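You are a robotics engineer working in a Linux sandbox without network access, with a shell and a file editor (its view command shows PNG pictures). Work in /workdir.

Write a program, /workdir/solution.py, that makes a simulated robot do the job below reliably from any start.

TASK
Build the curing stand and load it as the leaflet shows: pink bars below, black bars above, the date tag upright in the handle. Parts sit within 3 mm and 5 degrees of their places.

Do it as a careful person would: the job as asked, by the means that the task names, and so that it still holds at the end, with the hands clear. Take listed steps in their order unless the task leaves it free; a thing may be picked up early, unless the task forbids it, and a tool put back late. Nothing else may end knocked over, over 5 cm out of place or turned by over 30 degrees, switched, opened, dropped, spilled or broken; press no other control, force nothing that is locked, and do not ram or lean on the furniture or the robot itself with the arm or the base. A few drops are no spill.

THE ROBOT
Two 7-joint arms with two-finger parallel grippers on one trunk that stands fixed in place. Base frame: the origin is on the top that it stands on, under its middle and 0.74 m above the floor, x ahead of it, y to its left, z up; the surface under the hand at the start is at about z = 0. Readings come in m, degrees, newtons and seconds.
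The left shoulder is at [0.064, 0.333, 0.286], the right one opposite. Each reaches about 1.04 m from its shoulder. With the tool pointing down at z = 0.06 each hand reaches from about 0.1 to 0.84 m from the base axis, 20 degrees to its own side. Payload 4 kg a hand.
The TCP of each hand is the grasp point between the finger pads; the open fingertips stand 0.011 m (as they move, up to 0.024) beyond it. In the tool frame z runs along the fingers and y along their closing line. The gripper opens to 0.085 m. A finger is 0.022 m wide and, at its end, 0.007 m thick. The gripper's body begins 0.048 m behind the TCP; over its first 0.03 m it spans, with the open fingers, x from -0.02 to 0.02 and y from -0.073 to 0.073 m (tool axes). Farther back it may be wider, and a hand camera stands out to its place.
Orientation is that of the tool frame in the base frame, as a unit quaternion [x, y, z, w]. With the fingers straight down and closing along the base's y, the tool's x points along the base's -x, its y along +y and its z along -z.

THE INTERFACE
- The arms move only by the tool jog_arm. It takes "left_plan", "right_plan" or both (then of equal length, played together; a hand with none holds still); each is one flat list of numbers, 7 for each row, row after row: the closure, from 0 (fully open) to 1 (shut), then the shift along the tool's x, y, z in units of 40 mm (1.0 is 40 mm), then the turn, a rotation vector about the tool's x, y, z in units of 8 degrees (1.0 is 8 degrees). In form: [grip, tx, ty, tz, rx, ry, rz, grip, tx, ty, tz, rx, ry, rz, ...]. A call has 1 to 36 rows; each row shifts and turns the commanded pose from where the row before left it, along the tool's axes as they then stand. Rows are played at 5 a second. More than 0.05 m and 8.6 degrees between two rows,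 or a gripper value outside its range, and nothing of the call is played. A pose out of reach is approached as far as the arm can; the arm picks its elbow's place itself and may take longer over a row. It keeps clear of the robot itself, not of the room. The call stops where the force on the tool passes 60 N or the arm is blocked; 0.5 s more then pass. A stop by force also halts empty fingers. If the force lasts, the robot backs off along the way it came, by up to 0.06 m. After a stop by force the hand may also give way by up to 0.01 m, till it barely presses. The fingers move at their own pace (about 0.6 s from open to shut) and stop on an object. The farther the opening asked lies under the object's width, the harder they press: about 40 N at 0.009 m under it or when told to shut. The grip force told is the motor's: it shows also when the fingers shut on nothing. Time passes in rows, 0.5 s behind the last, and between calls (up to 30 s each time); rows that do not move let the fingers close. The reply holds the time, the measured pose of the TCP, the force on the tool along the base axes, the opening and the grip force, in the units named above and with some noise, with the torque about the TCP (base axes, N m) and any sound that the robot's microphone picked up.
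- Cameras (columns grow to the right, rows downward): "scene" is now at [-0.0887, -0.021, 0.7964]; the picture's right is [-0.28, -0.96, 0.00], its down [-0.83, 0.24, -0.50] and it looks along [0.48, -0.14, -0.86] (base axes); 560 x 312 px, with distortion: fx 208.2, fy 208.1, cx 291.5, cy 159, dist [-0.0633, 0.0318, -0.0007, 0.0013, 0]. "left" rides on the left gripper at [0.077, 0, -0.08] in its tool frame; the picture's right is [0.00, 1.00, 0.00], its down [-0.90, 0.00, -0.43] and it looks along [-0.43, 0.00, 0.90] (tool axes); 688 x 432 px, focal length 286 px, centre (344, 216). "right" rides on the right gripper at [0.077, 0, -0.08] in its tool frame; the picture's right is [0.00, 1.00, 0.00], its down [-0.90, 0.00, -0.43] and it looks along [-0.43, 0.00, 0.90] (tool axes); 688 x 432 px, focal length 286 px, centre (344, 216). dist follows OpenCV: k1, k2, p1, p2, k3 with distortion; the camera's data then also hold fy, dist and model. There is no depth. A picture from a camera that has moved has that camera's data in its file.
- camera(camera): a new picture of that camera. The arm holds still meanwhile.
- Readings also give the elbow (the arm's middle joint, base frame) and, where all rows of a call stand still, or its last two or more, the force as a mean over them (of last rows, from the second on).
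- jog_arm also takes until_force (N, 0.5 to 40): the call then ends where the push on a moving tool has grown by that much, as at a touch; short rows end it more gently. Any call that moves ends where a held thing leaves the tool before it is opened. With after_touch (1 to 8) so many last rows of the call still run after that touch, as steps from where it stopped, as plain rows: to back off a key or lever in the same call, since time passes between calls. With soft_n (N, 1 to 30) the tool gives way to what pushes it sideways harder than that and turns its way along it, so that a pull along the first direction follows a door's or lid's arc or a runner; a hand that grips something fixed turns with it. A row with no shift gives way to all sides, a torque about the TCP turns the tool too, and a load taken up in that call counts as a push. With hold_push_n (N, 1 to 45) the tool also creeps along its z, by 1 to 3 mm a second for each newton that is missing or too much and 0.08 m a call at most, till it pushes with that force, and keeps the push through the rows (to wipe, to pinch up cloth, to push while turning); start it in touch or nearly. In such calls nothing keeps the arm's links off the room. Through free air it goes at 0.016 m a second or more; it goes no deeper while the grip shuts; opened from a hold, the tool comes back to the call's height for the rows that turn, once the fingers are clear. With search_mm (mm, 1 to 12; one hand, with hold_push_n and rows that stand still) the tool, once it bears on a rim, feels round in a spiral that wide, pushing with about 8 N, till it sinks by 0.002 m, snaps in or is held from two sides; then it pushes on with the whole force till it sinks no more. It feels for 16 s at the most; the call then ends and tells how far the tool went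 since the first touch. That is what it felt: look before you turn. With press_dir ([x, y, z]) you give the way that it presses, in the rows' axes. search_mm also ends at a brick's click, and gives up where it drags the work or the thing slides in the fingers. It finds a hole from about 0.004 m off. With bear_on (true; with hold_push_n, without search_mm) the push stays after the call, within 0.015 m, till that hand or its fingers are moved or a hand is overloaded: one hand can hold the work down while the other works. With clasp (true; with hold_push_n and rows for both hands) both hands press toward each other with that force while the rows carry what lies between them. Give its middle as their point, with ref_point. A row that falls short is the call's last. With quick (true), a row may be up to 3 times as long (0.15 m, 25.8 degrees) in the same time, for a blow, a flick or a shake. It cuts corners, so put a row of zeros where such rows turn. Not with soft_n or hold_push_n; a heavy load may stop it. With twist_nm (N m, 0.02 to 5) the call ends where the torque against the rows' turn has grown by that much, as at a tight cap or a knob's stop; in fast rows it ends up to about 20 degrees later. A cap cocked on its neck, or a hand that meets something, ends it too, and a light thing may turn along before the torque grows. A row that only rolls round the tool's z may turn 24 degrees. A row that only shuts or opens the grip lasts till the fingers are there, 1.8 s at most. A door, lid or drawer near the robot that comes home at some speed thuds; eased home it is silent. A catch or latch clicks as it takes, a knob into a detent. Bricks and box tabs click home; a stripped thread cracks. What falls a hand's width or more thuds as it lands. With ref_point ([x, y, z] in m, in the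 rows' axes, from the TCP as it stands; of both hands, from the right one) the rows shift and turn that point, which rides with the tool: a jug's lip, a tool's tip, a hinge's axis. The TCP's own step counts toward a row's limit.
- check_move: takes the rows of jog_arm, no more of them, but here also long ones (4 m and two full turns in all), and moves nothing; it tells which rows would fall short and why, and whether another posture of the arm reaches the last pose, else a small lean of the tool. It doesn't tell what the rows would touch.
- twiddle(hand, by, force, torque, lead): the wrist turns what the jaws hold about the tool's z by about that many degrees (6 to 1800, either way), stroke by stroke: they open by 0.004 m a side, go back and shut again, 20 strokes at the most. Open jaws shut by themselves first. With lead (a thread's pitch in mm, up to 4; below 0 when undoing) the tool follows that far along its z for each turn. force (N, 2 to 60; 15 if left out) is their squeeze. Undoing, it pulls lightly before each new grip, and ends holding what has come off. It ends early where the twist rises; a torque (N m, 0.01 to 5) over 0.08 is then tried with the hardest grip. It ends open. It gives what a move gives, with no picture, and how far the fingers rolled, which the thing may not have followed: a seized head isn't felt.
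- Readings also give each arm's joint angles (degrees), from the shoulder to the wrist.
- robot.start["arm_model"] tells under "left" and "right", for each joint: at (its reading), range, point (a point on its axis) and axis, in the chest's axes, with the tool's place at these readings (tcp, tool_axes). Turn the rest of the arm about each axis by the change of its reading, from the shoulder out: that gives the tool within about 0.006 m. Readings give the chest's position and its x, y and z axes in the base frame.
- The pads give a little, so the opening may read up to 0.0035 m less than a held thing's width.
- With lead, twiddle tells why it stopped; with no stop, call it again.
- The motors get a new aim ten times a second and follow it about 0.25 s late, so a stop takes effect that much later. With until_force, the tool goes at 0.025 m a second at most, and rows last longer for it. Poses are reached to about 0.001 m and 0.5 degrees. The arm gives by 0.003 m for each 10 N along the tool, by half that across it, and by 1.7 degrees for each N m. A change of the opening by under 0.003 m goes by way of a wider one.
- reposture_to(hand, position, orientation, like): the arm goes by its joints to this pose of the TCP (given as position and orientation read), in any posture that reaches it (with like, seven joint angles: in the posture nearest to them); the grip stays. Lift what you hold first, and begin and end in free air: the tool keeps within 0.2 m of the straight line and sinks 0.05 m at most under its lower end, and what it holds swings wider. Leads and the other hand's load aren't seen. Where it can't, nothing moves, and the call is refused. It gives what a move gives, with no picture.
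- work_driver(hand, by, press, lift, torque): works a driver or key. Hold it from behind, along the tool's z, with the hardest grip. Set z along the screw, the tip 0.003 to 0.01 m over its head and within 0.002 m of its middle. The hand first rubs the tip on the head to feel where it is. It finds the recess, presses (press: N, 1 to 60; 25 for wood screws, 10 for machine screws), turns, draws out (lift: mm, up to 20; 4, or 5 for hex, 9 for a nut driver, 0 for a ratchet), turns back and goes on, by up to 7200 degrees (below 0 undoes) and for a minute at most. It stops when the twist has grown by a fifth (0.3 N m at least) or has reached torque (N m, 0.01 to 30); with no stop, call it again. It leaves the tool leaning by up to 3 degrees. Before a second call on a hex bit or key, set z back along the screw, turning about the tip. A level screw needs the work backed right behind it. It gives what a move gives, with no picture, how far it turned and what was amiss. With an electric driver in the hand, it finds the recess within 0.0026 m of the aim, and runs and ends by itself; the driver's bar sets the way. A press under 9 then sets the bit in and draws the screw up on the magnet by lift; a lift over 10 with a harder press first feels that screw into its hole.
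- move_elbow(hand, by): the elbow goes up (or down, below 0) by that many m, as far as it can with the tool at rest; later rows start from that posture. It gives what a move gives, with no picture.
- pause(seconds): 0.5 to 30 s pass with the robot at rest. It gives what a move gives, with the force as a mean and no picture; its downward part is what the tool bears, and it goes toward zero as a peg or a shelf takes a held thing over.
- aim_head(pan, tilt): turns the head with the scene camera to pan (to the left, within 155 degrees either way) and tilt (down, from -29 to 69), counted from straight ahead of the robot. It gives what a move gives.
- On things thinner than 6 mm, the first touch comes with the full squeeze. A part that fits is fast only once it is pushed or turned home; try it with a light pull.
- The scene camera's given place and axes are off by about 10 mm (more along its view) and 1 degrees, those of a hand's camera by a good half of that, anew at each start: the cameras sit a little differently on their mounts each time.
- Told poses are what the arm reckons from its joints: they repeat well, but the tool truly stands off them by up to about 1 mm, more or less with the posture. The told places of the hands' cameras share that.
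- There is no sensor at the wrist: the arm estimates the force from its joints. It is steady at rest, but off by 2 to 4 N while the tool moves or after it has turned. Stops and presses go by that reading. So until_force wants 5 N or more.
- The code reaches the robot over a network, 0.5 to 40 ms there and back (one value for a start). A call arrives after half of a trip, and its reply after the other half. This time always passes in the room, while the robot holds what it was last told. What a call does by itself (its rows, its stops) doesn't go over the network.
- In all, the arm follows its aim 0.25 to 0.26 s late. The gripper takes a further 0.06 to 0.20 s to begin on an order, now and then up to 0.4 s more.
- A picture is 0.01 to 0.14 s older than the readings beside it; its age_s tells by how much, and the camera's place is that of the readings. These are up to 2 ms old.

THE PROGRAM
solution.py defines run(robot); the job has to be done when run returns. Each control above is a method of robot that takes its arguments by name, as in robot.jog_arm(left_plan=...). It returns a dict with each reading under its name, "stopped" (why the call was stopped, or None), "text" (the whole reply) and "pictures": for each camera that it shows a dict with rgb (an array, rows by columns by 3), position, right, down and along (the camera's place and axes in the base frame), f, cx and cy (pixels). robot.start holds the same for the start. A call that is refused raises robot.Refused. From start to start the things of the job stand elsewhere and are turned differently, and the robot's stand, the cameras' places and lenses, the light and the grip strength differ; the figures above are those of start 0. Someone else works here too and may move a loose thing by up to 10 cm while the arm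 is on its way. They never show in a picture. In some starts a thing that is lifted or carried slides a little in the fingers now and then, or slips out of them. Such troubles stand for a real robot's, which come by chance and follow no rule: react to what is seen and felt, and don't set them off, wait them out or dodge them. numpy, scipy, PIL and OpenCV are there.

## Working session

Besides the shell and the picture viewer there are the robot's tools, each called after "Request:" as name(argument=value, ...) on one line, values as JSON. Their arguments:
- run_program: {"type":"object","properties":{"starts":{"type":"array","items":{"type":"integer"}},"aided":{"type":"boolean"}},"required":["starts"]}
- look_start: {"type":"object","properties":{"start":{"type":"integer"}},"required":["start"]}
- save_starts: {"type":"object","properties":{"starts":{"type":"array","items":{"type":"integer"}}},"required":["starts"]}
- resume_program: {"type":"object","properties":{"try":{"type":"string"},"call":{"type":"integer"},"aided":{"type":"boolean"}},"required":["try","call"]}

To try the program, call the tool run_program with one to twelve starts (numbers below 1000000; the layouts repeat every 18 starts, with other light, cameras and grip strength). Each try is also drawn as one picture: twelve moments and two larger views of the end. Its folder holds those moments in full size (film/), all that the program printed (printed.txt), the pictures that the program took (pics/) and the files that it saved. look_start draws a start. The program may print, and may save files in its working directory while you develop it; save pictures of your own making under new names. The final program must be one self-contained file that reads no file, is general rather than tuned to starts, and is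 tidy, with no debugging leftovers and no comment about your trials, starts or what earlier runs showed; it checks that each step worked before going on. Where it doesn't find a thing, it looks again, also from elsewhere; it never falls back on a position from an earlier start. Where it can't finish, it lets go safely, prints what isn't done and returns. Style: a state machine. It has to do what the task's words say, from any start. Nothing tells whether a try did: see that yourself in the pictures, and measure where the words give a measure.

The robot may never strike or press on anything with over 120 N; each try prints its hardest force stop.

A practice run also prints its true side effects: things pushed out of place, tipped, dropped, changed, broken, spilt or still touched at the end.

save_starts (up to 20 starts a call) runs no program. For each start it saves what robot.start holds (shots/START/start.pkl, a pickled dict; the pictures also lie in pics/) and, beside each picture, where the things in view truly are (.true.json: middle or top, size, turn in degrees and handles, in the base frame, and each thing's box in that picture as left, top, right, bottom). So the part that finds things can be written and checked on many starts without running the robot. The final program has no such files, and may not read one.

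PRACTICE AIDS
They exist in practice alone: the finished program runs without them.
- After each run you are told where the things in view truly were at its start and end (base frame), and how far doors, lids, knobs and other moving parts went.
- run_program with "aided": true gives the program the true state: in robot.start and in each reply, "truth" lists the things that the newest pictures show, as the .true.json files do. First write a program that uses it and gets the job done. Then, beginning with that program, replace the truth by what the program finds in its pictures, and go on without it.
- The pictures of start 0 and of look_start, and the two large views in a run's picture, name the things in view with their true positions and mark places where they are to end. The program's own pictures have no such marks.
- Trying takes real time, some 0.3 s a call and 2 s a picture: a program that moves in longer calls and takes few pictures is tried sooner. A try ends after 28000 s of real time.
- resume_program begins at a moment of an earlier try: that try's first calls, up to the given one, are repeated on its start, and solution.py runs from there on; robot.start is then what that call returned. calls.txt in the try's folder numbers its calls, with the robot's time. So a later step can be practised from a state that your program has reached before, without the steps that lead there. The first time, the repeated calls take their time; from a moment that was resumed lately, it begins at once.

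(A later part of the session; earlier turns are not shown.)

```bash
cd /workdir && cat src/03_view.py src/04_fit.py
```

```text
# ------------------------------------------------------------------------------- pictures

def camera_pose(picture):
    axes = np.c_[picture["right"], picture["down"], picture["along"]]
    return make_pose(Rotation.from_matrix(axes).as_matrix(), picture["position"])


class View:
    """One picture, the pose of its camera and the pixels that the fingers leave free."""

    def __init__(self, picture, pose, tool=None, opening=FULL_OPENING):
        self.picture, self.pose, self.tool = picture, pose, tool
        self.focal = np.array([picture["f"], picture.get("fy", picture["f"])])
        self.centre = np.array([picture["cx"], picture["cy"]])
        self.distortion = picture.get("dist")
        self.image = cv2.GaussianBlur(np.asarray(picture["rgb"], np.float32), (0, 0), 0.7)
        self.free = np.zeros(self.image.shape[:2], np.uint8)
        self.free[3:-3, 3:-3] = 1
        if tool is not None:
            for solid in finger_solids(opening):
                self.paint(self.free, place(tool, solid), 0, grow=9)
        self.maps = {}

    def project(self, points):
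        """Pixels of points in the base frame; those not in front fall outside the picture."""
        local = (points - self.pose[:3, 3]) @ self.pose[:3, :3]
        flat = np.clip(local[..., :2] / np.maximum(local[..., 2:], 1e-4), -4, 4)
        if self.distortion is not None:
            k1, k2, p1, p2, k3 = self.distortion
            x, y = flat[..., 0], flat[..., 1]
            r2 = x * x + y * y
            radial = 1 + r2 * (k1 + r2 * (k2 + r2 * k3))
            flat = np.stack([x * radial + 2 * p1 * x * y + p2 * (r2 + 2 * x * x),
                             y * radial + 2 * p2 * x * y + p1 * (r2 + 2 * y * y)], -1)
        return flat * self.focal + self.centre

    def paint(self, canvas, corners, value, grow=0):
        """Fill the outline of a convex solid, grown by some pixels."""
        hull = cv2.convexHull(np.round(self.project(corners)).astype(np.int32))
        cv2.fillConvexPoly(canvas, hull, value)
        if grow:
            cv2.polylines(canvas, [hull], True, value, 2 * grow)

    @staticmethod
    def read(canvas, pixels):
        """Values at the nearest pixels; beyond the picture, those of its rim."""
        columns = np.clip(pixels[..., 0] + 0.5, 0, canvas.shape[1] - 1).astype(np.intp)
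        rows = np.clip(pixels[..., 1] + 0.5, 0, canvas.shape[0] - 1).astype(np.intp)
        return canvas[rows, columns]

    def profiles(self, pixels, normals, radius, falling):
        """From 0 to 1, how much of an edge there is at each half pixel along the normals."""
        if "slopes" not in self.maps:
            self.maps["slopes"] = [cv2.Sobel(self.image, -1, dx, 1 - dx, scale=0.125) for dx in (1, 0)]
        spots = (pixels[:, None] + np.arange(-2 * radius, 2 * radius + 1)[:, None] / 2 * normals[:, None]).astype(np.float32)
        dx, dy = (cv2.remap(slope, spots, None, cv2.INTER_CUBIC) for slope in self.maps["slopes"])
        nx, ny = normals.T.astype(np.float32)[..., None, None]
        across, along = dx * nx + dy * ny, dy * nx - dx * ny
        power = np.einsum("nsc,nsc->ns", across, across)
        size = power / np.sqrt(power + np.einsum("nsc,nsc->ns", along, along) + 1e-6)
        if falling:
            size *= across[..., 0] < 0
        size = np.maximum(size - 0.8 * cv2.blur(size, (15, 1), borderType=cv2.BORDER_REPLICATE), 0)
        level = cv2.blur(cv2.remap(self.image[..., 1], spots, None, cv2.INTER_NEAREST), (4 * radius + 1, 1)).mean(1, keepdims=True)
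        return size / (size + 0.5 + 0.02 * level)

    def colours(self):
        """Log red/green, log green/blue and log brightness, with the colour cast taken out."""
        if "colours" not in self.maps:
            logs = np.log(cv2.GaussianBlur(self.image, (0, 0), 0.8) + 6)
            chroma = logs[..., :2] - logs[..., 1:]
            lit = (logs[..., 1] > 3.8) & (logs.max(-1) < 5.5)
            samples = chroma[lit & (self.free > 0)][::7]
            grey = np.zeros(2)
            for width in (0.3, 0.15, 0.08):
                weights = np.exp(-0.5 * ((samples - grey) ** 2).sum(1) / width ** 2) + 1e-9
                weights *= 1 + 3 * (samples[:, 0] > 0.3 * samples[:, 1] - 0.04)
                grey = weights @ samples / weights.sum()
            self.maps["colours"] = np.dstack([chroma - grey, logs.mean(-1)]).astype(np.float32)
        return self.maps["colours"]

    def likeness(self, colour):
        """From 0 to 1, how well each pixel shows a colour; glossy black can look any grey."""
        if colour not in self.maps:
            red, yellow, light = np.moveaxis(self.colours(), -1, 0)
            if colour == "pink":
                level = np.minimum((red - 0.08) / 0.1, (0.55 * red - yellow) / 0.08)
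            elif colour == "wood":
                level = np.minimum((yellow - 0.12) / 0.12, (yellow - 0.55 * red) / 0.08)
            elif colour == "pale":
                level = np.maximum(self.likeness("wood"), np.minimum((light - 5.1) / 0.2, (0.12 - red) / 0.06))
            elif colour == "green":
                level = (-red - 0.04) / 0.08
            elif colour == "white":
                level = np.minimum((light - np.median(light) - 0.2) / 0.3, (0.25 - np.hypot(red, yellow)) / 0.1)
            else:
                level = 1 - self.likeness("pink") - self.likeness("wood") - self.likeness("green")
                level *= np.clip(0.45 + 0.7 * (np.median(light) - light), 0.45, 1)
            self.maps[colour] = np.clip(level, 0, 1).astype(np.float32)
        return self.maps[colour]

    def edge_plan(self, points):
        """For a level grid of points: the edges' direction as a doubled angle, and a weight."""
        pixels = self.project(points).astype(np.float32)
        weight = cv2.erode(self.read(self.free, pixels), np.ones((3, 3))).astype(np.float32)
        plan = np.log(cv2.remap(self.image, pixels, None, cv2.INTER_LINEAR) + 20)
        dx, dy = (cv2.Sobel(plan, -1, k, 1 - k, scale=0.125) for k in (0, 1))
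        xx, yy, xy = (np.einsum("ijc,ijc->ij", a, b) for a, b in ((dx, dx), (dy, dy), (dx, dy)))
        scale = weight / (xx + yy + 0.05 ** 2)
        return np.dstack([(xx - yy) * scale, 2 * xy * scale, weight])

    def colour_plan(self, points, colour):
        """For a grid of points: how well each shows a colour, and a weight."""
        pixels = self.project(points)
        weight = self.read(self.free, pixels).astype(np.float32)
        return np.dstack([self.read(self.likeness(colour), pixels) * weight, weight])


def find_site(view):
    """The rough site frame from an overview: wooden deck and racks on the green board."""
    cell = 0.005
    xs, ys = span(-0.2, 1.0, cell), span(-0.9, 0.9, cell)
    pixels = view.project(np.c_[grid(xs, ys), np.full(len(xs) * len(ys), 0.02)])
    wood, green = ((view.read(view.likeness(colour), pixels) * view.read(view.free, pixels)).reshape(len(xs), -1)
                   for colour in ("wood", "green"))
    offsets = span(-0.5, 0.5, cell)
    best = (-np.inf, None)
    for yaw in span(-60 * DEG, 60 * DEG, 2 * DEG):
        local = grid(offsets, offsets) @ turn(z=yaw)[:2, :2]

        def patch(middle, half, grow=0.0):
            inside = (np.abs(local - middle) <= np.add(half, grow)).all(1)
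            return inside.reshape(len(offsets), -1).astype(np.float32)

        def contrast(middle, half, rim):
            inside, around = patch(middle, half), patch(middle, half, rim) - patch(middle, half)
            return inside / inside.sum() - around / around.sum()

        wooden = contrast((0, 0), DECK_HALF, 0.02) + sum(0.3 * contrast(rack, POST_RACK_HALF, 0.015)
                                                         for rack in POST_RACKS)
        score = (cv2.filter2D(wood, -1, wooden, borderType=cv2.BORDER_CONSTANT)
                 + cv2.filter2D(green, -1, contrast(BOARD_MIDDLE, BOARD_HALF, 0.04), borderType=cv2.BORDER_CONSTANT))
        row, column = np.unravel_index(score.argmax(), score.shape)
        if score[row, column] > best[0]:
            best = (score[row, column], shift(xs[row], ys[column]) @ turn(z=yaw))
    return best


# ------------------------------------------------------------------------------- outlines
# An outline has one row for each edge point: the point and the normals of the two faces there.

def edge(start, end, first, second, step=0.005):
    count = max(2, round(norm(np.subtract(end, start)) / step))
    points = start + (np.arange(count)[:, None] + 0.5) / count * np.subtract(end, start)
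    return np.stack(np.broadcast_arrays(points, np.array(first, float), np.array(second, float)), 1)


def rectangle(middle, half, height, face=1, walls=1, step=0.005):
    """The edges round a level face that looks up or down; the walls look outward or inward."""
    edges = []
    for axis, side in product((0, 1), (1, -1)):
        out, along = side * np.eye(3)[axis], np.eye(3)[1 - axis]
        centre = np.r_[middle, height] + half[axis] * out
        edges.append(edge(centre - half[1 - axis] * along, centre + half[1 - axis] * along,
                          face * UP, walls * out, step))
    return np.vstack(edges)


def circle(middle, radius, height, face=1, walls=1, count=14):
    angles = np.arange(count) * 2 * np.pi / count
    out = np.c_[np.cos(angles), np.sin(angles), 0 * angles]
    return np.stack(np.broadcast_arrays(np.r_[middle, height] + radius * out, face * UP, walls * out), 1)


def uprights(half, bottom, top, step=0.005):
    """The four upright edges of a box."""
    return np.vstack([edge((x * half[0], y * half[1], bottom), (x * half[0], y * half[1], top),
                           (x, 0, 0), (0, y, 0), step) for x, y in product((1, -1), repeat=2)])


def bar_outline():
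    x = span(-BAR_HALF[0] + 0.002, BAR_HALF[0] - 0.002, 0.003)
    phase = 2 * np.pi * x / WAVE_LENGTH
    z = BAR_HALF[2] - WAVE_HEIGHT * (1 - np.cos(phase)) / 2
    tops = unit(np.c_[np.pi * WAVE_HEIGHT / WAVE_LENGTH * np.sin(phase), 0 * x, 1 + 0 * x])
    trough = BAR_HALF[2] - WAVE_HEIGHT
    edges = [rectangle((0, 0), BAR_HALF, -BAR_HALF[2], face=-1, step=0.004), uprights(BAR_HALF, -BAR_HALF[2], trough)]
    for side in (1, -1):
        edges.append(np.stack(np.broadcast_arrays(np.c_[x, side * BAR_HALF[1] + 0 * x, z], tops, (0, side, 0)), 1))
        edges.append(edge((side * BAR_HALF[0], -BAR_HALF[1], trough), (side * BAR_HALF[0], BAR_HALF[1], trough),
                          UP, (side, 0, 0), 0.004))
    return np.vstack(edges)


def tag_outline():
    return np.vstack([rectangle((0, 0), TAG_HALF, face * TAG_HALF[2], face, step=0.002) for face in (1, -1)]
                     + [uprights(TAG_HALF, -TAG_HALF[2], TAG_HALF[2], 0.003)])


def post_outline(eye):
    """A post's rims, and the flanks that it shows to a camera at `eye` in its own frame."""
    toward = unit(eye * (1, 1, 0))
    shoulder, tip = POST_BODY / 2, POST_BODY / 2 + PEG_LENGTH
    edges = [circle((0, 0), POST_RADIUS, face * shoulder, face, count=20) for face in (1, -1)]
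    edges += [circle((0, 0), PEG_RADIUS - 0.0008, face * tip, face, count=10) for face in (1, -1)]
    for side in (1, -1):
        out = side * np.cross(UP, toward)
        for radius, low, high, step in ((POST_RADIUS, -shoulder, shoulder, 0.004),
                                        (PEG_RADIUS, shoulder, tip - 0.002, 0.002),
                                        (PEG_RADIUS, 0.002 - tip, -shoulder, 0.002)):
            edges.append(edge(radius * out + low * UP, radius * out + high * UP, toward, out, step))
    return np.vstack(edges)


def deck_outline(upper):
    rim = rectangle((0, 0), DECK_HALF, 0)
    edges = [circle(hole, HOLE_RADIUS, 0, walls=-1) for hole in HOLES]
    edges += [rectangle((0, y), POCKET_HALF, 0, walls=-1) for y in POCKETS]
    if upper:
        return np.vstack([rim, *edges, rectangle((0, 0), HANDLE_HALF, HANDLE_TOP, step=0.003),
                          rectangle((0, 0), SLOT_HALF, HANDLE_TOP, walls=-1, step=0.003)])
    beside_cradle = (np.abs(rim[:, 0, :2]) < (0.04, 0.105)).any(1)
    return np.vstack([rim[~beside_cradle], *edges])


# ------------------------------------------------------------------------------- fitting

def hidden(eye, points, solids):
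    """Which points lie behind one of the boxes, as seen from `eye`."""
    if not len(solids):
        return np.zeros(len(points), bool)
    corners = np.array(solids)
    to_cube = inv(corners[:, (4, 2, 1)] - corners[:, :1])
    start = (eye - corners[:, :1]) @ to_cube
    ray = (points - eye) @ to_cube + 1e-12
    near, far = -start / ray, (1 - start) / ray
    enter, leave = np.minimum(near, far).max(-1), np.maximum(near, far).min(-1)
    return ((enter < leave) & (leave > 0) & (enter < 1 - 0.002 / norm(points - eye, axis=1))).any(0)


def trace(shape, pose, axes, view, solids):
    """The visible edge points' pixels and normals, and how a step of the pose moves them."""
    eye = view.pose[:3, 3]
    own_eye = (eye - pose[:3, 3]) @ pose[:3, :3]
    outline = shape.outline(own_eye)
    facing = np.einsum("nkd,nd->nk", outline[:, 1:], unit(own_eye - outline[:, 0]))
    outline = outline[(facing[:, 0] if shape.bright_top else facing.max(1)) > 0.08]
    points = place(pose, outline[:, 0])
    pixels = view.project(points)
    seen = view.read(view.free, pixels) > 0
    seen[seen] = ~hidden(eye, points[seen], [*solids, *place(pose, shape.screens[:, None]).reshape(-1, 8, 3)])
    outline, points, pixels = outline[seen], points[seen], pixels[seen]
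    across = np.cross(points - eye, np.cross(outline[:, 1], outline[:, 2]) @ pose[:3, :3].T)
    across *= np.sign((across * (outline[:, 2] @ pose[:3, :3].T)).sum(1) + 1e-15)[:, None]
    flat = across @ view.pose[:3, :2]
    depth = (points - eye) @ view.pose[:3, 2]
    slope = across * (view.focal[0] / (depth * norm(flat, axis=1) + 1e-15))[:, None]
    return pixels, unit(flat), np.c_[slope @ axes, np.cross(points - pose[:3, 3], slope) @ axes]


def survey_edges(shape, pose, axes, views, solids, spread):
    """Edge strength on both sides of every edge point in all views, in half pixels."""
    traces = [(view, *trace(shape, pose, axes, view, solids)) for view in views]
    slopes = np.vstack([slope for *_, slope in traces])
    if len(slopes) < 12:
        return None
    radius = int(np.clip(2.5 * np.percentile(norm(slopes * spread, axis=1), 80) + 4, 4, 60))
    return slopes, np.vstack([view.profiles(pixels, normals, radius, shape.bright_top)
                              for view, pixels, normals, _ in traces if len(pixels)])


@dataclass
class Fit:
    pose: np.ndarray
    support: float = 0.0
    count: int = 0
    sigma: np.ndarray = field(default_factory=lambda: np.ones(6))


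SAMPLES = np.r_[np.zeros((1, 6)), np.random.default_rng(0).normal(size=(500, 6))]


def fit(shape, guess, spread, views, solids=(), axes=np.eye(3), scales=(1, 0.45, 0.2)):
    """The pose near a guess at which the outline lies on edges in the views.

    `spread` is the guess's uncertainty: three shifts and three turns, along `axes`.  The best
    of many sampled steps is taken at ever finer scales, then least squares finish the job.
    """
    pose, spread, drift = guess, np.array(spread, float), np.zeros(6)
    for scale in scales:
        edges = survey_edges(shape, pose, axes, views, solids, scale * spread)
        if edges is None:
            return Fit(guess)
        slopes, strength = edges
        width, steps = strength.shape[1], SAMPLES * spread * scale
        strength = cv2.GaussianBlur(strength, (0, 1), width / 28)
        offsets = np.clip(2 * steps.astype(np.float32) @ slopes.T.astype(np.float32) + width / 2, 0, width - 1)
        scores = strength.ravel()[offsets.astype(np.int32) + width * np.arange(len(slopes), dtype=np.int32)].mean(1)
        step = steps[np.argmax(scores * np.exp(-0.008 * (((drift + steps) / spread) ** 2).sum(1)))]
        pose, drift = nudge(pose, step, axes), drift + step
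    for tolerance in (1.5, 0.9, 0.6, 0.5):
        edges = survey_edges(shape, pose, axes, views, solids, np.zeros(6))
        if edges is None:
            return Fit(guess)
        slopes, strength = edges
        offsets, peaks = nearest_peaks(strength, tolerance)
        step = np.zeros(6)
        for _ in range(4):
            weights = peaks / (1 + ((offsets - slopes @ step) / tolerance) ** 2) ** 2
            normal = (slopes.T * weights) @ slopes + np.diag(4 / spread ** 2)
            step = np.linalg.solve(normal, (slopes.T * weights) @ offsets - 4 * drift / spread ** 2)
        pose, drift = nudge(pose, step, axes), drift + step
    support = np.mean(peaks * np.exp(-0.5 * ((offsets - slopes @ step) / 0.8) ** 2))
    return Fit(pose, support, len(slopes), 2 * np.sqrt(np.diag(inv(normal))))


def nearest_peaks(strength, tolerance):
    """Offset in pixels and height of each profile's best peak near its middle."""
    offsets = (np.arange(1, strength.shape[1] - 1) - strength.shape[1] // 2) / 2
    left, middle, right = strength[:, :-2], strength[:, 1:-1], strength[:, 2:]
    heights = middle * ((middle >= left) & (middle > right))
    best = np.argmax(heights * np.exp(-0.5 * (offsets / (1.5 * tolerance)) ** 2), 1)
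    left, middle, right, heights = (values[np.arange(len(best)), best] for values in (left, middle, right, heights))
    return offsets[best] + np.clip(0.25 * (left - right) / np.minimum(left - 2 * middle + right, -1e-6), -0.25, 0.25), heights
```

```bash
cd /workdir && cat src/05_parts.py
```

```text
# ------------------------------------------------------------------------------- the parts

@dataclass(eq=False)
class Grasp:
    """The tool's pose in a part's frame; `lean` is its angle off the part's upright axis."""
    tool: np.ndarray
    width: float
    lean: float
    cost: float


def grasps(width, spin, reach, leans, cost=0.0, offsets=(0.0,), backs=(0.0,), middle=0.0):
    """Grasps across `width`: the TCP lies on an ellipse, shifted sideways and drawn back."""
    return [Grasp(turn(z=spin) @ shift(reach[0] * np.sin(lean), 0, middle + reach[1] * np.cos(lean)) @ turn(y=lean)
                  @ shift(offset, 0, back) @ TOOL_DOWN, width, abs(lean),
                  cost + 1.5 * min(abs(lean), 0.8) + 25 * abs(offset) + 60 * back)
            for lean in DEG * np.unique([leans, np.negative(leans)]) for back in backs
            for offset in (offsets if abs(lean) < 35 * DEG else (0.0,))]


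@dataclass(eq=False)
class Shape:
    """A kind of part.

    `rests` lists how it can lie about: the half size and the height of the outline that it
    shows from above, and the poses over the ground that have this outline.  `steepest` is the
    greatest lean of a grasp with which it is put into its seat.
    """
    name: str
    colour: str
    outline: object
    solids: np.ndarray
    rests: tuple = ()
    grasps: tuple = ()
    steepest: float = 31 * DEG
    symmetries: tuple = (np.eye(4), turn(z=np.pi))
    bright_top: bool = False

    @property
    def screens(self):
        return self.solids[1:] if self.bright_top else self.solids[:0]

    @cached_property
    def points(self):
        return np.vstack([skin(solid, 0.008) for solid in self.solids])

    @cached_property
    def core(self):
        return skin(0.7 * self.solids[0] + 0.3 * self.solids[0].mean(0), 0.012)


def fixed(outline):
    return lambda eye: outline


def lying_flat(half):
    return ((half[0] + half[2]) / 2,) * 2, 2 * half[1], [
        shift(z=half[1]) @ turn(z=k * np.pi / 2) @ turn(x=np.pi / 2) for k in range(4)]


def bar_shape(colour):
    standing = [shift(z=BAR_HALF[2]), shift(z=BAR_HALF[2]) @ turn(x=np.pi),
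                shift(z=BAR_HALF[0]) @ turn(y=np.pi / 2), shift(z=BAR_HALF[0]) @ turn(y=-np.pi / 2)]
    return Shape(
        f"{colour} bar", colour, fixed(bar_outline()), np.array([box(-BAR_HALF, BAR_HALF)]),
        ((BAR_HALF[:2], 2 * BAR_HALF[2] - WAVE_HEIGHT / 2, standing), lying_flat(BAR_HALF)),
        grasps(2 * BAR_HALF[1], 0, (0.028, 0.0345), (0, 15, 30, 45, 60, 90, 120, 135, 180),
               offsets=np.arange(-4, 5) * 0.006, backs=(0, 0.008))
        + grasps(2 * BAR_HALF[0], np.pi / 2, (0.010, 0.025), (0, 15, 30, 45, 60, 75, 90, 120, 135, 180),
                 cost=1.0, backs=(0, 0.004))
        + [Grasp(turn(z=side * np.pi / 2) @ turn(y=np.pi / 2) @ shift(0, 0, 0.006) @ turn(z=spin) @ TOOL_DOWN,
                 2 * BAR_HALF[2], np.pi / 2, 6.0) for side in (1, -1) for spin in (np.pi / 2, -np.pi / 2)])


POST_HALF = POST_BODY / 2 + PEG_LENGTH
PINK_BAR, BLACK_BAR = bar_shape("pink"), bar_shape("black")
POST = Shape(
    "post", "wood", post_outline,
    np.array([slab((0, 0), (POST_RADIUS,) * 2, -POST_BODY / 2, POST_BODY / 2),
              slab((0, 0), (PEG_RADIUS,) * 2, -POST_HALF, POST_HALF)]),
    (((POST_BODY / 2, POST_RADIUS), POST_RADIUS, [shift(z=POST_RADIUS) @ turn(y=np.pi / 2)]),),
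    grasps(2 * POST_RADIUS, 0, (0, 0), (0, 10, 20, 30, 40), middle=0.042)
    + grasps(2 * POST_RADIUS, 0, (0, 0), (45, 60, 75, 90), middle=0.025, backs=(0.018, 0.021, 0.024)),
    steepest=91 * DEG,
    symmetries=tuple(turn(x=end) @ turn(z=k * np.pi / 6) for end in (0, np.pi) for k in range(12)))
TAG = Shape(
    "date tag", "white", fixed(tag_outline()), np.array([box(-TAG_HALF, TAG_HALF)]), (lying_flat(TAG_HALF),),
    grasps(2 * TAG_HALF[1], 0, (0.024, 0), (0, 15, 30, 40, 50, 60), middle=0.0235, backs=(0, 0.004, 0.008)),
    steepest=61 * DEG)
LOWER_DECK = Shape(
    "lower deck", "wood", fixed(deck_outline(False)), np.array([slab((0, 0), DECK_HALF, -LOWER_THICK, 0)]),
    bright_top=True)
UPPER_DECK = Shape(
    "upper deck", "pale", fixed(deck_outline(True)),
    np.array([slab((0, 0), DECK_HALF, -UPPER_THICK, 0), slab((0, 0), HANDLE_HALF, 0, HANDLE_TOP)]),
    ((DECK_HALF, UPPER_THICK, [shift(z=UPPER_THICK)]),),
    grasps(2 * HANDLE_HALF[1], 0, (0.02, 0.0), (0, 15, 30), middle=0.032), bright_top=True)


def carry(pose, solids):
    return list(place(pose, solids.reshape(-1, 3)).reshape(-1, 8, 3))


def fixture_solids(site):
    """Board, cradle, racks, leaflet and wall, and the robot's own columns."""
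    solids = [slab(BOARD_MIDDLE, BOARD_HALF, 0, BOARD_TOP), slab((0, 0), DECK_HALF, 0, LOWER_TOP),
              slab((0, 0), np.add(DECK_HALF, 0.012), 0, CRADLE_TOP), slab(TAG_RACK, TAG_RACK_HALF, 0, TAG_RACK_TOP),
              box((TABLE_X[1], -1, 0), (TABLE_X[1] + 0.3, 1, 1))]
    solids += [slab(rack, POST_RACK_HALF, 0, RACK_TOP) for rack in POST_RACKS]
    steps = np.linspace(0, 1, 14)
    solids += [box((np.interp(low, (0, 1), LEAFLET_X), -LEAFLET_HALF_WIDTH, 0),
                   (TABLE_X[1], LEAFLET_HALF_WIDTH, high * LEAFLET_TOP)) for low, high in zip(steps, steps[1:])]
    return carry(site, np.array(solids)) + [slab(*column) for column in ROBOT_COLUMNS]


def calibrate(views, site):
    """The camera's mount and the site frame that make all views of the lower deck agree."""
    guess, spread = site @ shift(z=LOWER_TOP), (0.012, 0.012, 0.004, 0.015, 0.015, 0.03)
    scales = (1, 0.6, 0.35, 0.2, 0.1)
    guess = max((fit(LOWER_DECK, guess @ shift(*offset), spread, views[:1], scales=scales)
                 for offset in product((-0.02, 0, 0.02), repeat=2)), key=lambda found: found.support).pose
    marks = LOWER_DECK.outline(UP)[::5, 0]
    sightings = []
    for view in views:
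        found = fit(LOWER_DECK, guess, spread, [view], scales=scales)
        if found.support > 0.65 and found.count > 110:
            pixels = view.project(place(found.pose, marks))
            seen = view.read(view.free, pixels) > 0
            sightings.append((view, marks[seen], pixels[seen]))
    if len(sightings) < 3:
        raise Setback("the lower deck does not show well enough")

    def unpack(x):
        return CAMERA_MOUNT @ nudge(np.eye(4), x[:6]), shift(x[6], x[7]) @ turn(z=x[8])

    def misses(x):
        mount, frame = unpack(x)
        return np.concatenate([100 * x[:6], *[
            (view.project(place(view.pose @ inv(view.tool @ mount) @ frame @ shift(z=LOWER_TOP), points)) - pixels).ravel()
            for view, points, pixels in sightings]])

    result = least_squares(misses, np.r_[np.zeros(6), guess[:2, 3], heading(guess)], x_scale=0.01, loss="soft_l1")
    if np.median(np.abs(result.fun)) > 1.0:
        raise Setback("the views of the lower deck do not agree")
    return unpack(result.x)


def propose(shape, views, ground, low, high):
    """Likely poses of a part between two corners, best first: level outlines of its size and colour."""
    cell = 0.002
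    xs, ys = np.arange(low[0], high[0], cell), np.arange(low[1], high[1], cell)
    floor = np.c_[grid(xs, ys), ground.height(grid(xs, ys), 0.01)].reshape(len(xs), -1, 3)
    proposals = []
    for half, height, poses in shape.rests:
        edges = sum(view.edge_plan(floor + height * UP) for view in views)
        edges = cv2.GaussianBlur(edges, (0, 0), 1.2)[::2, ::2]
        cosine, sine = np.moveaxis(edges[..., :2] / (edges[..., 2:] + 0.15), -1, 0)
        colours = sum(view.colour_plan(floor[::2, ::2] + min(height, 0.025) * UP, shape.colour) for view in views)
        colour = colours[..., 0] / (colours[..., 1] + 0.15)
        reach = int(norm(half) / cell / 2) + 2
        offsets = 2 * cell * np.arange(-reach, reach + 1)
        yaws = np.arange(0, np.pi / (2 if half[0] == half[1] else 1), 0.005 / max(half))
        scores = []
        for yaw in yaws:
            local = (grid(offsets, offsets) @ turn(z=yaw)[:2, :2]).reshape(len(offsets), -1, 2)
            within = np.abs(local) < half
            inside = within.all(-1) / within.all(-1).sum()
            aligned = np.cos(2 * yaw) * cosine + np.sin(2 * yaw) * sine
            outline = 1.0
            for axis, side in product((0, 1), (1, -1)):
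                line = np.exp(-0.5 * ((local[..., axis] - side * half[axis]) / 0.0025) ** 2) * within[..., 1 - axis]
                response = cv2.filter2D(aligned, -1, (1 - 2 * axis) * line / line.sum())
                outline *= (np.maximum(response, 0) + 0.02) ** (0.5 * half[1 - axis] / sum(half))
            waves = np.maximum(cv2.filter2D(aligned, -1, inside), 0) if height > BAR_HALF[2] else 0
            scores.append((outline + 0.7 * waves) * cv2.filter2D(colour, -1, inside))
        best, turns = np.max(scores, 0), np.argmax(scores, 0)
        best *= floor[::2, ::2, 2] < 0.16
        for row, column in zip(*np.nonzero((best == cv2.dilate(best, np.ones((7, 7)))) & (best > 0.02))):
            base = shift(*floor[2 * row, 2 * column]) @ turn(z=yaws[turns[row, column]])
            proposals.append((best[row, column], [base @ pose for pose in poses]))
    return sorted(proposals, key=lambda proposal: -proposal[0])


def colour_share(shape, pose, views, solids):
    """How much of a part's visible inside has its colour."""
    points = place(pose, shape.core)
    shares = []
    for view in views:
        pixels = view.project(points)
        seen = (view.read(view.free, pixels) > 0) & ~hidden(view.pose[:3, 3], points, solids)
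        shares.append(view.read(view.likeness(shape.colour), pixels[seen]))
    shares = np.concatenate(shares)
    return shares.mean() if len(shares) else 0.0


def facing(views, point, count=6):
    """The nearest of the views that have a point in the picture."""
    views = [view for view in views if view.read(view.free, view.project(point))]
    return sorted(views, key=lambda view: norm(view.pose[:3, 3] - point))[:count]


def measure(shape, guesses, spread, views, solids):
    """The best fit from several guesses, its support lessened where the colour is amiss."""
    views = facing(views, guesses[0][:3, 3])
    if not views:
        return Fit(guesses[0])
    found = max((fit(shape, guess, spread, views, solids) for guess in guesses), key=lambda found: found.support)
    found.support *= min(1.0, colour_share(shape, found.pose, views, solids) / 0.4)
    return found


def overlap(points, solids):
    """The share of the points that lie inside one of the boxes."""
    corners = np.array(solids)
    local = (points - corners[:, :1]) @ inv(corners[:, (4, 2, 1)] - corners[:, :1])
    return (np.abs(local - 0.5) < 0.5).all(-1).any(0).mean()


# ------------------------------------------------------------------------------- the world

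SURE, DOUBTFUL = 0.52, 0.40
ROUGH, CLOSE = (0.005, 0.005, 0.004, 0.06, 0.06, 0.1), (0.003, 0.003, 0.0015, 0.02, 0.02, 0.04)


@dataclass(eq=False)
class Part:
    """A part, where it was last seen, and the seat of the stand that it sits in."""
    shape: Shape
    pose: np.ndarray
    lost: bool = True
    seat: object = None


@dataclass(eq=False)
class Seat:
    """A place for a part, in the frame of a deck; the part sinks `depth` into it."""
    shape: Shape
    host: Part
    offset: np.ndarray
    depth: float

    @property
    def pose(self):
        return self.host.pose @ self.offset

    def miss(self, pose):
        """Distance and angle by which a part at this pose is off the seat."""
        if self.shape is POST:
            return norm(pose[:3, 3] - self.pose[:3, 3]), np.arccos(min(1.0, abs(pose[:3, 2] @ self.pose[:3, 2])))
        return min((gap(pose @ symmetry, self.pose) for symmetry in self.shape.symmetries), key=lambda miss: miss[1])

    def holds(self, pose):
        distance, angle = self.miss(pose)
        return distance < 0.003 and angle < 4 * DEG


class World:
    """What is known of the fixture and the parts."""

    def __init__(self, site):
        self.site, self.fixtures = site, fixture_solids(site)
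        self.lower, self.upper = Part(LOWER_DECK, site @ shift(z=LOWER_TOP), False), Part(UPPER_DECK, site)
        self.parts = [self.upper, *[Part(shape, site) for shape in (TAG, *4 * (POST, PINK_BAR, BLACK_BAR))]]
        lower, upper, sunk = self.lower, self.upper, BAR_HALF[2] - POCKET_DEPTH
        self.seats = [
            *[Seat(PINK_BAR, lower, shift(0, y, sunk), POCKET_DEPTH) for y in POCKETS],
            *[Seat(POST, lower, shift(*hole, POST_BODY / 2), PEG_LENGTH) for hole in HOLES],
            Seat(UPPER_DECK, lower, shift(z=POST_BODY + UPPER_THICK), PEG_LENGTH),
            *[Seat(BLACK_BAR, upper, shift(0, y, sunk), POCKET_DEPTH) for y in POCKETS],
            Seat(TAG, upper, shift(z=HANDLE_TOP - SLOT_DEPTH + TAG_HALF[2]), SLOT_DEPTH)]
        self.racks = [
            *[Seat(POST, lower, shift(x, y + side * POST_PITCH / 2, RACK_TOP + POST_BODY / 2 - LOWER_TOP), PEG_LENGTH)
              for x, y in POST_RACKS for side in (1, -1)],
            Seat(TAG, lower, shift(*TAG_RACK, TAG_RACK_FLOOR + TAG_HALF[2] - LOWER_TOP) @ turn(z=np.pi / 2),
                 TAG_RACK_TOP - TAG_RACK_FLOOR)]
        corners = place(site, box((TABLE_X[0], TABLE_Y[0], 0), (TABLE_X[1], TABLE_Y[1], 0)))
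        self.table = corners.min(0), corners.max(0)

    def known(self, without=()):
        return [part for part in self.parts if not part.lost and part not in without]

    def part_solids(self, without=()):
        return [solid for part in self.known(without) for solid in carry(part.pose, part.shape.solids)]

    def solids(self, without=()):
        return self.fixtures + self.part_solids(without)

    def screens(self, part):
        """The solids that may hide a part's edges."""
        return self.part_solids([part]) if part is self.lower else self.solids([part])

    def lost(self):
        return [part for part in self.parts if part.lost]

    def empty_seats(self):
        return [seat for seat in self.seats if all(part.seat is not seat for part in self.parts)]

    def settle(self, part, pose):
        """Note where a part was seen, and whether it sits in a seat whose turn has come."""
        part.pose, part.lost, part.seat = pose, False, None
        seats = [seat for seat in self.empty_seats() if seat.shape is part.shape
                 and (seat.host is self.lower or self.upper.seat)]
        part.seat = next((seat for seat in seats if seat.holds(pose)), None)

    def locate(self, views, around=None, within=0.2):
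        """Look for the lost parts: in the racks and seats, then anywhere (or around a point)."""
        low, high = self.table
        if around is not None:
            low, high = np.maximum(low, around - within), np.minimum(high, around + within)
        for shape in (UPPER_DECK, POST, TAG, PINK_BAR, BLACK_BAR):
            wanted = [part for part in self.lost() if part.shape is shape]
            for guesses, spread in self.candidates(shape, views, low, high) if wanted else ():
                solids = self.solids()
                if overlap(place(guesses[0], shape.core), solids) > 0.4:
                    continue
                found = measure(shape, guesses, spread, views, solids)
                if found.support > SURE and found.count > 25 and overlap(place(found.pose, shape.core), solids) < 0.2:
                    part = min(wanted, key=lambda part: norm(part.pose[:3, 3] - found.pose[:3, 3]))
                    self.settle(part, found.pose)
                    wanted.remove(part)
                if not wanted:
                    break

    def candidates(self, shape, views, low, high):
        for seat in self.racks + self.empty_seats():
            if seat.shape is shape and not seat.host.lost and (seat.host is self.lower or self.upper.seat):
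                if shape is not UPPER_DECK or sum(part.shape is POST and bool(part.seat) for part in self.parts) == 4:
                    yield [seat.pose], CLOSE
        plate = [] if self.upper.lost else carry(self.upper.pose, UPPER_DECK.solids[:1])
        for _, guesses in propose(shape, views, Relief(self.fixtures[:2] + plate), low, high)[:24]:
            yield guesses, ROUGH

    def refresh(self, view, without=()):
        """Check the loose parts that a new picture shows well, and follow those that were moved."""
        for part in self.known(without):
            if part.seat or norm(part.pose[:3, 3] - view.pose[:3, 3]) > 0.4:
                continue
            solids = self.screens(part)
            points = place(part.pose, part.shape.points[::3])
            if np.mean((view.read(view.free, view.project(points)) > 0) & ~hidden(view.pose[:3, 3], points, solids)) < 0.6:
                continue
            found = measure(part.shape, [part.pose], CLOSE, [view], solids)
            if found.support < DOUBTFUL:
                part.lost = True
            elif found.support > SURE and gap(found.pose, part.pose)[0] > 0.004:
                part.pose = found.pose
```

```bash
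cd /workdir && cat src/06_arm.py src/07_plan.py
```

```text
# ------------------------------------------------------------------------------- the arms

PARKING = 60 * DEG


class Relief:
    """A height map of everything that a hand has to stay out of."""

    CELL, LOW, SHAPE = 0.002, np.array([-0.3, -1.0]), (650, 1000)
    MARGINS = (0.002, 0.004, 0.006, 0.010, 0.016)

    def __init__(self, solids):
        self.grown = {0: np.zeros(self.SHAPE, np.float32)}
        for corners in sorted(solids, key=lambda corners: corners[:, 2].max()):
            cells = np.round((corners[:, :2] - self.LOW) / self.CELL)[:, ::-1].astype(np.int32)
            cv2.fillConvexPoly(self.grown[0], cv2.convexHull(cells), float(corners[:, 2].max()))

    def height(self, points, margin=0.0):
        """The greatest height within `margin` of each point."""
        cells = round(margin / self.CELL)
        if cells not in self.grown:
            disc = cv2.getStructuringElement(cv2.MORPH_ELLIPSE, (2 * cells + 1,) * 2)
            self.grown[cells] = cv2.dilate(self.grown[0], disc)
        return View.read(self.grown[cells], ((points[..., :2] - self.LOW) / self.CELL)[..., ::-1])

    def distance(self, points, level):
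        """How far each point is from the nearest thing that stands higher than `level`."""
        cells = cv2.distanceTransform((self.grown[0] < level).astype(np.uint8), cv2.DIST_L2, 5)
        return self.CELL * View.read(cells, ((points[..., :2] - self.LOW) / self.CELL)[..., ::-1])

    def clear(self, points, margin, above=0.001):
        return (points[..., 2] - self.height(points, margin)).min(-1) >= above

    def room(self, points):
        """The widest of the margins that each set of points keeps."""
        room, keeps = np.zeros(len(points)), np.ones(len(points), bool)
        for margin in self.MARGINS:
            keeps[keeps] = self.clear(points[keeps], margin)
            room[keeps] = margin
        return room


class Arm:
    """One arm with its gripper and camera."""

    def __init__(self, robot, side, readings):
        self.robot, self.side, self.readings = robot, side, readings
        self.outward = 1 if side == "left" else -1
        model = robot.start["arm_model"][side]
        base, shoulder, _, elbow, _, wrist, _ = np.array(model["point"]) + readings["chest position"]
        self.shoulder = np.r_[base[:2], shoulder[2]]
        tcp = np.add(model["tcp"], readings["chest position"])
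        self.links = norm(elbow - shoulder), norm(wrist - elbow), norm(tcp - wrist)
        self.aim = self.tool()
        self.closure = 0.0
        self.mount = CAMERA_MOUNT

    def sense(self, name):
        return np.array(self.readings[f"{self.side}_{name}"], float)

    def tool(self):
        return make_pose(Rotation.from_quat(self.sense("orientation")).as_matrix(), self.sense("position"))

    def width(self):
        return float(self.sense("grip_width"))

    def look(self):
        picture = self.robot.camera(camera=self.side)["pictures"][self.side]
        tool = make_pose((camera_pose(picture) @ inv(CAMERA_MOUNT))[:3, :3], self.sense("position"))
        return View(picture, tool @ self.mount, tool, self.width())

    # kinematics, with the elbow up

    def posture(self, tools):
        """Joint angles for tool poses, each counted about its link's forward axis."""
        upper, fore, hand = self.links
        wrist = tools[..., :3, 3] - hand * tools[..., :3, 2] - self.shoulder
        azimuth = np.arctan2(wrist[..., 1], wrist[..., 0])
        bend = np.arccos(np.clip(((wrist ** 2).sum(-1) - upper ** 2 - fore ** 2) / (2 * upper * fore), -1, 1))
        lean = (np.arctan2(norm(wrist[..., :2], axis=-1), wrist[..., 2])
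                - np.arctan2(fore * np.sin(bend), upper + fore * np.cos(bend)))
        forearm = Rotation.from_euler("ZY", np.stack([azimuth, lean + bend], -1)).as_matrix()
        rest = np.swapaxes(forearm, -1, -2) @ tools[..., :3, :3] @ np.diag([-1.0, -1.0, 1.0])
        return np.stack([azimuth, lean, 0 * lean, bend, np.arctan2(rest[..., 1, 2], rest[..., 0, 2]),
                         np.arccos(np.clip(rest[..., 2, 2], -1, 1)),
                         np.arctan2(rest[..., 2, 1], -rest[..., 2, 0])], -1)

    def slack(self, tools):
        """How far the joints stay from where they get into trouble; below 0 is out of reach."""
        azimuth, lean, _, bend, swing, pitch, roll = np.moveaxis(self.posture(tools), -1, 0) / DEG
        return DEG * np.min([125 - np.abs(azimuth), 95 - lean, bend - 18, 143.5 - bend, 125 - np.abs(swing),
                             pitch - 14, 114 - pitch, 150 - np.abs(roll)], 0)

    def forearm_points(self, tools):
        """Points along the underside of the forearm."""
        azimuth, lean = np.moveaxis(self.posture(tools)[..., :2], -1, 0)
        elbow = self.shoulder + self.links[0] * np.stack(
            [np.sin(lean) * np.cos(azimuth), np.sin(lean) * np.sin(azimuth), np.cos(lean)], -1)
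        wrist = tools[..., :3, 3] - self.links[2] * tools[..., :3, 2]
        return wrist[..., None, :] + np.linspace(0, 1, 12)[:, None] * (elbow - wrist)[..., None, :] - 0.06 * UP

    def polar(self, tool):
        """A tool pose as azimuth, radius and height about the shoulder, tilt and roll."""
        x, y = tool[:2, 3] - self.shoulder[:2]
        azimuth = np.arctan2(y, x)
        local = turn(z=-azimuth) @ tool
        axis = np.cross(-UP, local[:3, 2])
        tilt = unit(axis) * np.arctan2(norm(axis), -local[2, 2])
        return np.array([azimuth, np.hypot(x, y), tool[2, 3], *tilt[:2], heading(turn(*-tilt) @ local)])

    def from_polar(self, azimuth, radius, height, tilt_x, tilt_y, roll):
        return (shift(*self.shoulder[:2]) @ turn(z=azimuth) @ shift(radius, 0, height)
                @ turn(tilt_x, tilt_y) @ turn(z=roll) @ TOOL_DOWN)

    def route(self, start, goal, relief, points):
        """Tool poses that go up, across above the relief and down; None if there is no way."""
        first, last = self.polar(start), self.polar(goal)
        change = np.abs(last - first)
        count = int(max(change[0] * max(first[1], last[1]) / 0.02, change[1] / 0.02,
                        (change[0] + norm(change[3:])) / (5 * DEG))) + 2
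        shares = np.linspace(0, 1, count)
        for height in (None, *np.arange(min(first[2], last[2]) + 0.01, 0.47, 0.02)):
            for pull in (0.0, 0.08, -0.08, 0.16):
                knots = first + shares[:, None] * (last - first)
                knots[:, 1] -= pull * np.sin(np.pi * shares) * min(1.0, 2 * change[0])
                knots[:, 2] = np.maximum(knots[:, 2], height or 0.0)
                across = np.array([self.from_polar(*knot) for knot in knots])
                if (self.slack(across).min() > -2 * DEG
                        and relief.clear(place(across, points), 0.016, 0.015).all()
                        and relief.clear(self.forearm_points(across), 0.05).all()):
                    return [start, *across, goal]
        return None

    # motion

    def rows(self, path, stride, swivel):
        """Rows of jog_arm along a path, none longer than `stride` or turning more than `swivel`."""
        knots = [self.aim, *path]
        costs = [max(np.divide(gap(a, b), (stride, swivel))) for a, b in zip(knots, knots[1:])]
        marks = np.r_[0, np.cumsum(costs)]
        rows, previous = [], self.aim
        for mark in np.linspace(0, marks[-1], max(1, int(np.ceil(marks[-1]))) + 1)[1:]:
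            k = min(np.searchsorted(marks, mark), len(costs)) - 1 if mark > 0 else 0
            share = (mark - marks[k]) / max(costs[k], 1e-9)
            pose = nudge(knots[k], min(share, 1.0) * step_between(knots[k], knots[k + 1]))
            step = step_between(np.eye(4), inv(previous) @ pose)
            rows.append([self.closure, *step[:3] / 0.04, *step[3:] / (8 * DEG)])
            previous = pose
        return rows

    def jog(self, rows, **options):
        """Play rows; returns why they were stopped, or None."""
        for first in range(0, len(rows), 36):
            batch = rows[first:first + 36]
            reply = self.robot.jog_arm(**{f"{self.side}_plan": [float(v) for v in np.ravel(batch)]}, **options)
            self.readings.update(reply)
            if reply["stopped"]:
                self.aim = self.tool()
                return reply["stopped"]
            for row in np.array(batch):
                self.aim = self.aim @ shift(*0.04 * row[1:4]) @ turn(*8 * DEG * row[4:])
        return None

    def still(self, count=2):
        return [[self.closure, 0, 0, 0, 0, 0, 0]] * count

    def follow(self, path, stride=0.04):
        """Move along a path through free air and make sure of having arrived."""
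        for _ in range(3):
            stopped = self.jog(self.rows(path, stride, 8 * DEG) + self.still())
            if stopped:
                raise Setback(f"the {self.side} arm was stopped: {stopped}")
            distance, angle = gap(self.tool(), path[-1])
            if distance < 0.003 and angle < 1.2 * DEG:
                return
            self.aim, path = self.tool(), path[-1:]
        raise Setback(f"the {self.side} arm fell short by {1000 * distance:.0f} mm, {angle / DEG:.0f} degrees")

    def set_opening(self, opening):
        self.closure = float(np.clip(1 - opening / FULL_OPENING, 0, 1))
        self.jog(self.still(3))

    def reposture(self, tool):
        """Go to a tool pose by the joints, and end with the elbow up."""
        like = self.posture(tool) / DEG * np.array([-1, 1, 1, 1, 1, 1, 1])
        like[::2] *= self.outward
        self.readings.update(self.robot.reposture_to(
            hand=self.side, position=tool[:3, 3].tolist(),
            orientation=Rotation.from_matrix(tool[:3, :3]).as_quat().tolist(), like=like.tolist()))
        self.aim = self.tool()

    def raise_elbow(self):
        """Undo the sideways drift of the elbow that comes with turning the hand."""
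        _, lean, swivel = self.sense("joint angles")[:3]
        if abs(swivel) > 25 and lean > 12:
            self.readings.update(self.robot.move_elbow(hand=self.side, by=0.2))

    def home(self):
        return self.from_polar(PARKING * self.outward, 0.42, 0.33, 0, 0, 0)

    def parked_solids(self):
        """The space that the arm takes up at home."""
        return carry(shift(*self.shoulder[:2]) @ turn(z=PARKING * self.outward),
                     np.array([box((-0.06, -0.06, 0), (0.4, 0.06, 1.0)), box((0.33, -0.09, 0), (0.53, 0.09, 1.0))]))


# ------------------------------------------------------------------------------- planning

@dataclass(eq=False)
class Move:
    """One arm takes a part at `start` with a grasp and puts it into a seat."""
    cost: float
    arm: Arm
    grasp: Grasp
    start: np.ndarray
    seat: Seat = None


def tight_opening(grasp):
    return round(min(grasp.width + 0.008, FULL_OPENING), 4)


def awkwardness(arm, tools, grasp, relief, doubt=1.0):
    """For each tool pose, a cost for little room and strained joints; infinite if it won't do."""
    slack = np.minimum(arm.slack(tools), arm.slack(shift(z=0.08) @ tools))
    costs = np.where((slack > 0) & (tools[:, 2, 2] < 0.02), 1.5 * np.exp(-np.abs(slack) / (5 * DEG)), np.inf)
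    fine = np.isfinite(costs)
    if fine.any():
        tools, opening = tools[fine], tight_opening(grasp)
        room = relief.room(hand_in_place(tools, opening))
        room *= relief.clear(place(tools, skin(finger_solids(grasp.width)[0], 0.02)), 0, 0.0005)
        room *= relief.clear(arm.forearm_points(tools), 0.05)
        costs[fine] += np.where(room > 0, doubt * np.interp(room, relief.MARGINS, (4, 1.4, 0.6, 0.2, 0)), np.inf)
    return costs


class Planner:
    """Chooses arm, grasp and seat for one part, by way of a spot to regrasp it if need be."""

    def __init__(self, world, arms, part, failures):
        self.world, self.arms, self.part, self.shape, self.failures = world, arms, part, part.shape, failures
        self.solids = world.solids([part])
        self.reliefs = {arm: Relief(self.solids + other.parked_solids()) for arm, other in zip(arms, arms[::-1])}

    def picks(self, pose):
        """The ways to take the part at a pose, one for each arm and grasp, cheapest first."""
        if self.shape is POST and abs(pose[2, 2]) < 0.95:
            level = unit(np.cross(UP, pose[:3, 2]))
            pose = make_pose(np.c_[np.cross(level, pose[:3, 2]), level, pose[:3, 2]], pose[:3, 3])
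        starts, moves = pose @ np.array(self.shape.symmetries), []
        for arm, grasp in product(self.arms, self.shape.grasps):
            tools = starts @ grasp.tool
            costs = awkwardness(arm, tools, grasp, self.reliefs[arm]) + 10 * np.abs(tools[:, 2, 1]) ** 2
            if np.isfinite(costs.min()):
                cost = costs.min() + grasp.cost + 1.5 * self.failures[self.part, arm, grasp]
                moves.append(Move(cost, arm, grasp, starts[costs.argmin()]))
        return sorted(moves, key=lambda move: move.cost)

    def deliveries(self, picks, seats, blind=0.0):
        """For each seat that can be reached, the cheapest move to it; cheapest first."""
        goals = np.array([seat.pose for seat in seats])
        costs, chosen = np.full(len(seats), np.inf), [None] * len(seats)
        for pick in picks:
            tools = goals @ pick.grasp.tool
            totals = pick.cost + awkwardness(pick.arm, tools, pick.grasp, self.reliefs[pick.arm], 0.15 if seats[0].depth else 1)
            for k in np.nonzero(totals < costs)[0]:
                total = totals[k] + (blind and blind * self.blindness(tools[k], seats[k]))
                if total < costs[k]:
                    costs[k], chosen[k] = total, Move(total, pick.arm, pick.grasp, pick.start, seats[k])
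        return sorted(filter(None, chosen), key=lambda move: move.cost)

    def blindness(self, tool, seat):
        """The share of the part that other things hide from the camera just before it goes in."""
        raised = shift(z=seat.depth + 0.008)
        eye = (raised @ tool @ CAMERA_MOUNT)[:3, 3]
        return hidden(eye, place(raised @ seat.pose, self.shape.points[::5]), self.solids).mean()

    def variants(self, seats):
        """The seats that nothing lies on, in every way round that keeps the part's top up."""
        relief = Relief(self.solids)
        return [Seat(seat.shape, seat.host, seat.offset @ symmetry, seat.depth) for seat in seats
                if relief.clear(place(shift(z=seat.depth + 0.003) @ seat.pose, self.shape.points), 0)
                for symmetry in self.shape.symmetries if symmetry[2, 2] > 0]

    def spots(self, rest):
        """Seats on open, even ground, for the part in one of its resting poses."""
        world, relief = self.world, Relief(self.solids)
        local = grid(span(-0.32, 0.08, 0.02), span(-0.52, 0.52, 0.02))
        off_edge = (np.abs(local - BOARD_MIDDLE) - BOARD_HALF).max(1)
        radius = norm(place(rest, self.shape.points)[:, :2], axis=1).max()
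        points = place(world.site, np.c_[local, BOARD_TOP * (off_edge < 0)])
        room = relief.distance(points, BOARD_TOP + 0.002) - radius
        reach = np.min([np.abs(norm(points[:, :2] - arm.shoulder[:2], axis=1) - 0.42) for arm in self.arms], 0)
        merit = np.where((np.abs(off_edge) > radius) & (room > 0.012), np.minimum(room, 0.07) - 0.25 * reach, -np.inf)
        seats = []
        for _ in range(10):
            if np.isfinite(merit.max()):
                point = points[merit.argmax()]
                merit[norm(points - point, axis=1) < 0.09] = -np.inf
                seats += [Seat(self.shape, world.lower, inv(world.lower.pose) @ shift(*point) @ turn(z=yaw) @ rest, 0.0)
                          for yaw in np.arange(12) * np.pi / 6]
        return seats

    def plan(self, pose, seats, stages=0):
        """The first move on the way to one of the seats, with so many regrasps; or None."""
        picks = self.picks(pose)
        if stages == 0:
            picks = [pick for pick in picks if pick.grasp.lean < self.shape.steepest]
            moves = self.deliveries(picks[:24], seats, blind=3.0) if seats else []
            return moves[0] if moves else None
        moves = []
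        for stations in self.stations(upright=stages == 1):
            moves += self.deliveries(picks, stations) if stations else []
        tried = Counter()
        for move in sorted(moves, key=lambda move: move.cost):
            attitude = tuple(np.round(move.seat.pose[:3, :3], 1).ravel())
            tried[attitude] += 1
            if tried[attitude] <= 2 and self.plan(move.seat.pose, seats, stages - 1):
                return move
        return None

    def stations(self, upright):
        """Groups of places where the part can be let go of and taken anew."""
        racks = self.variants([rack for rack in self.world.racks if rack.shape is self.shape])
        first, last = self.shape.rests[0][2][0], self.shape.rests[-1][2][0]
        if upright:
            return [racks if self.shape in (POST, TAG) else self.spots(first)]
        return [self.spots(last), self.spots(last @ turn(z=np.pi))]
```

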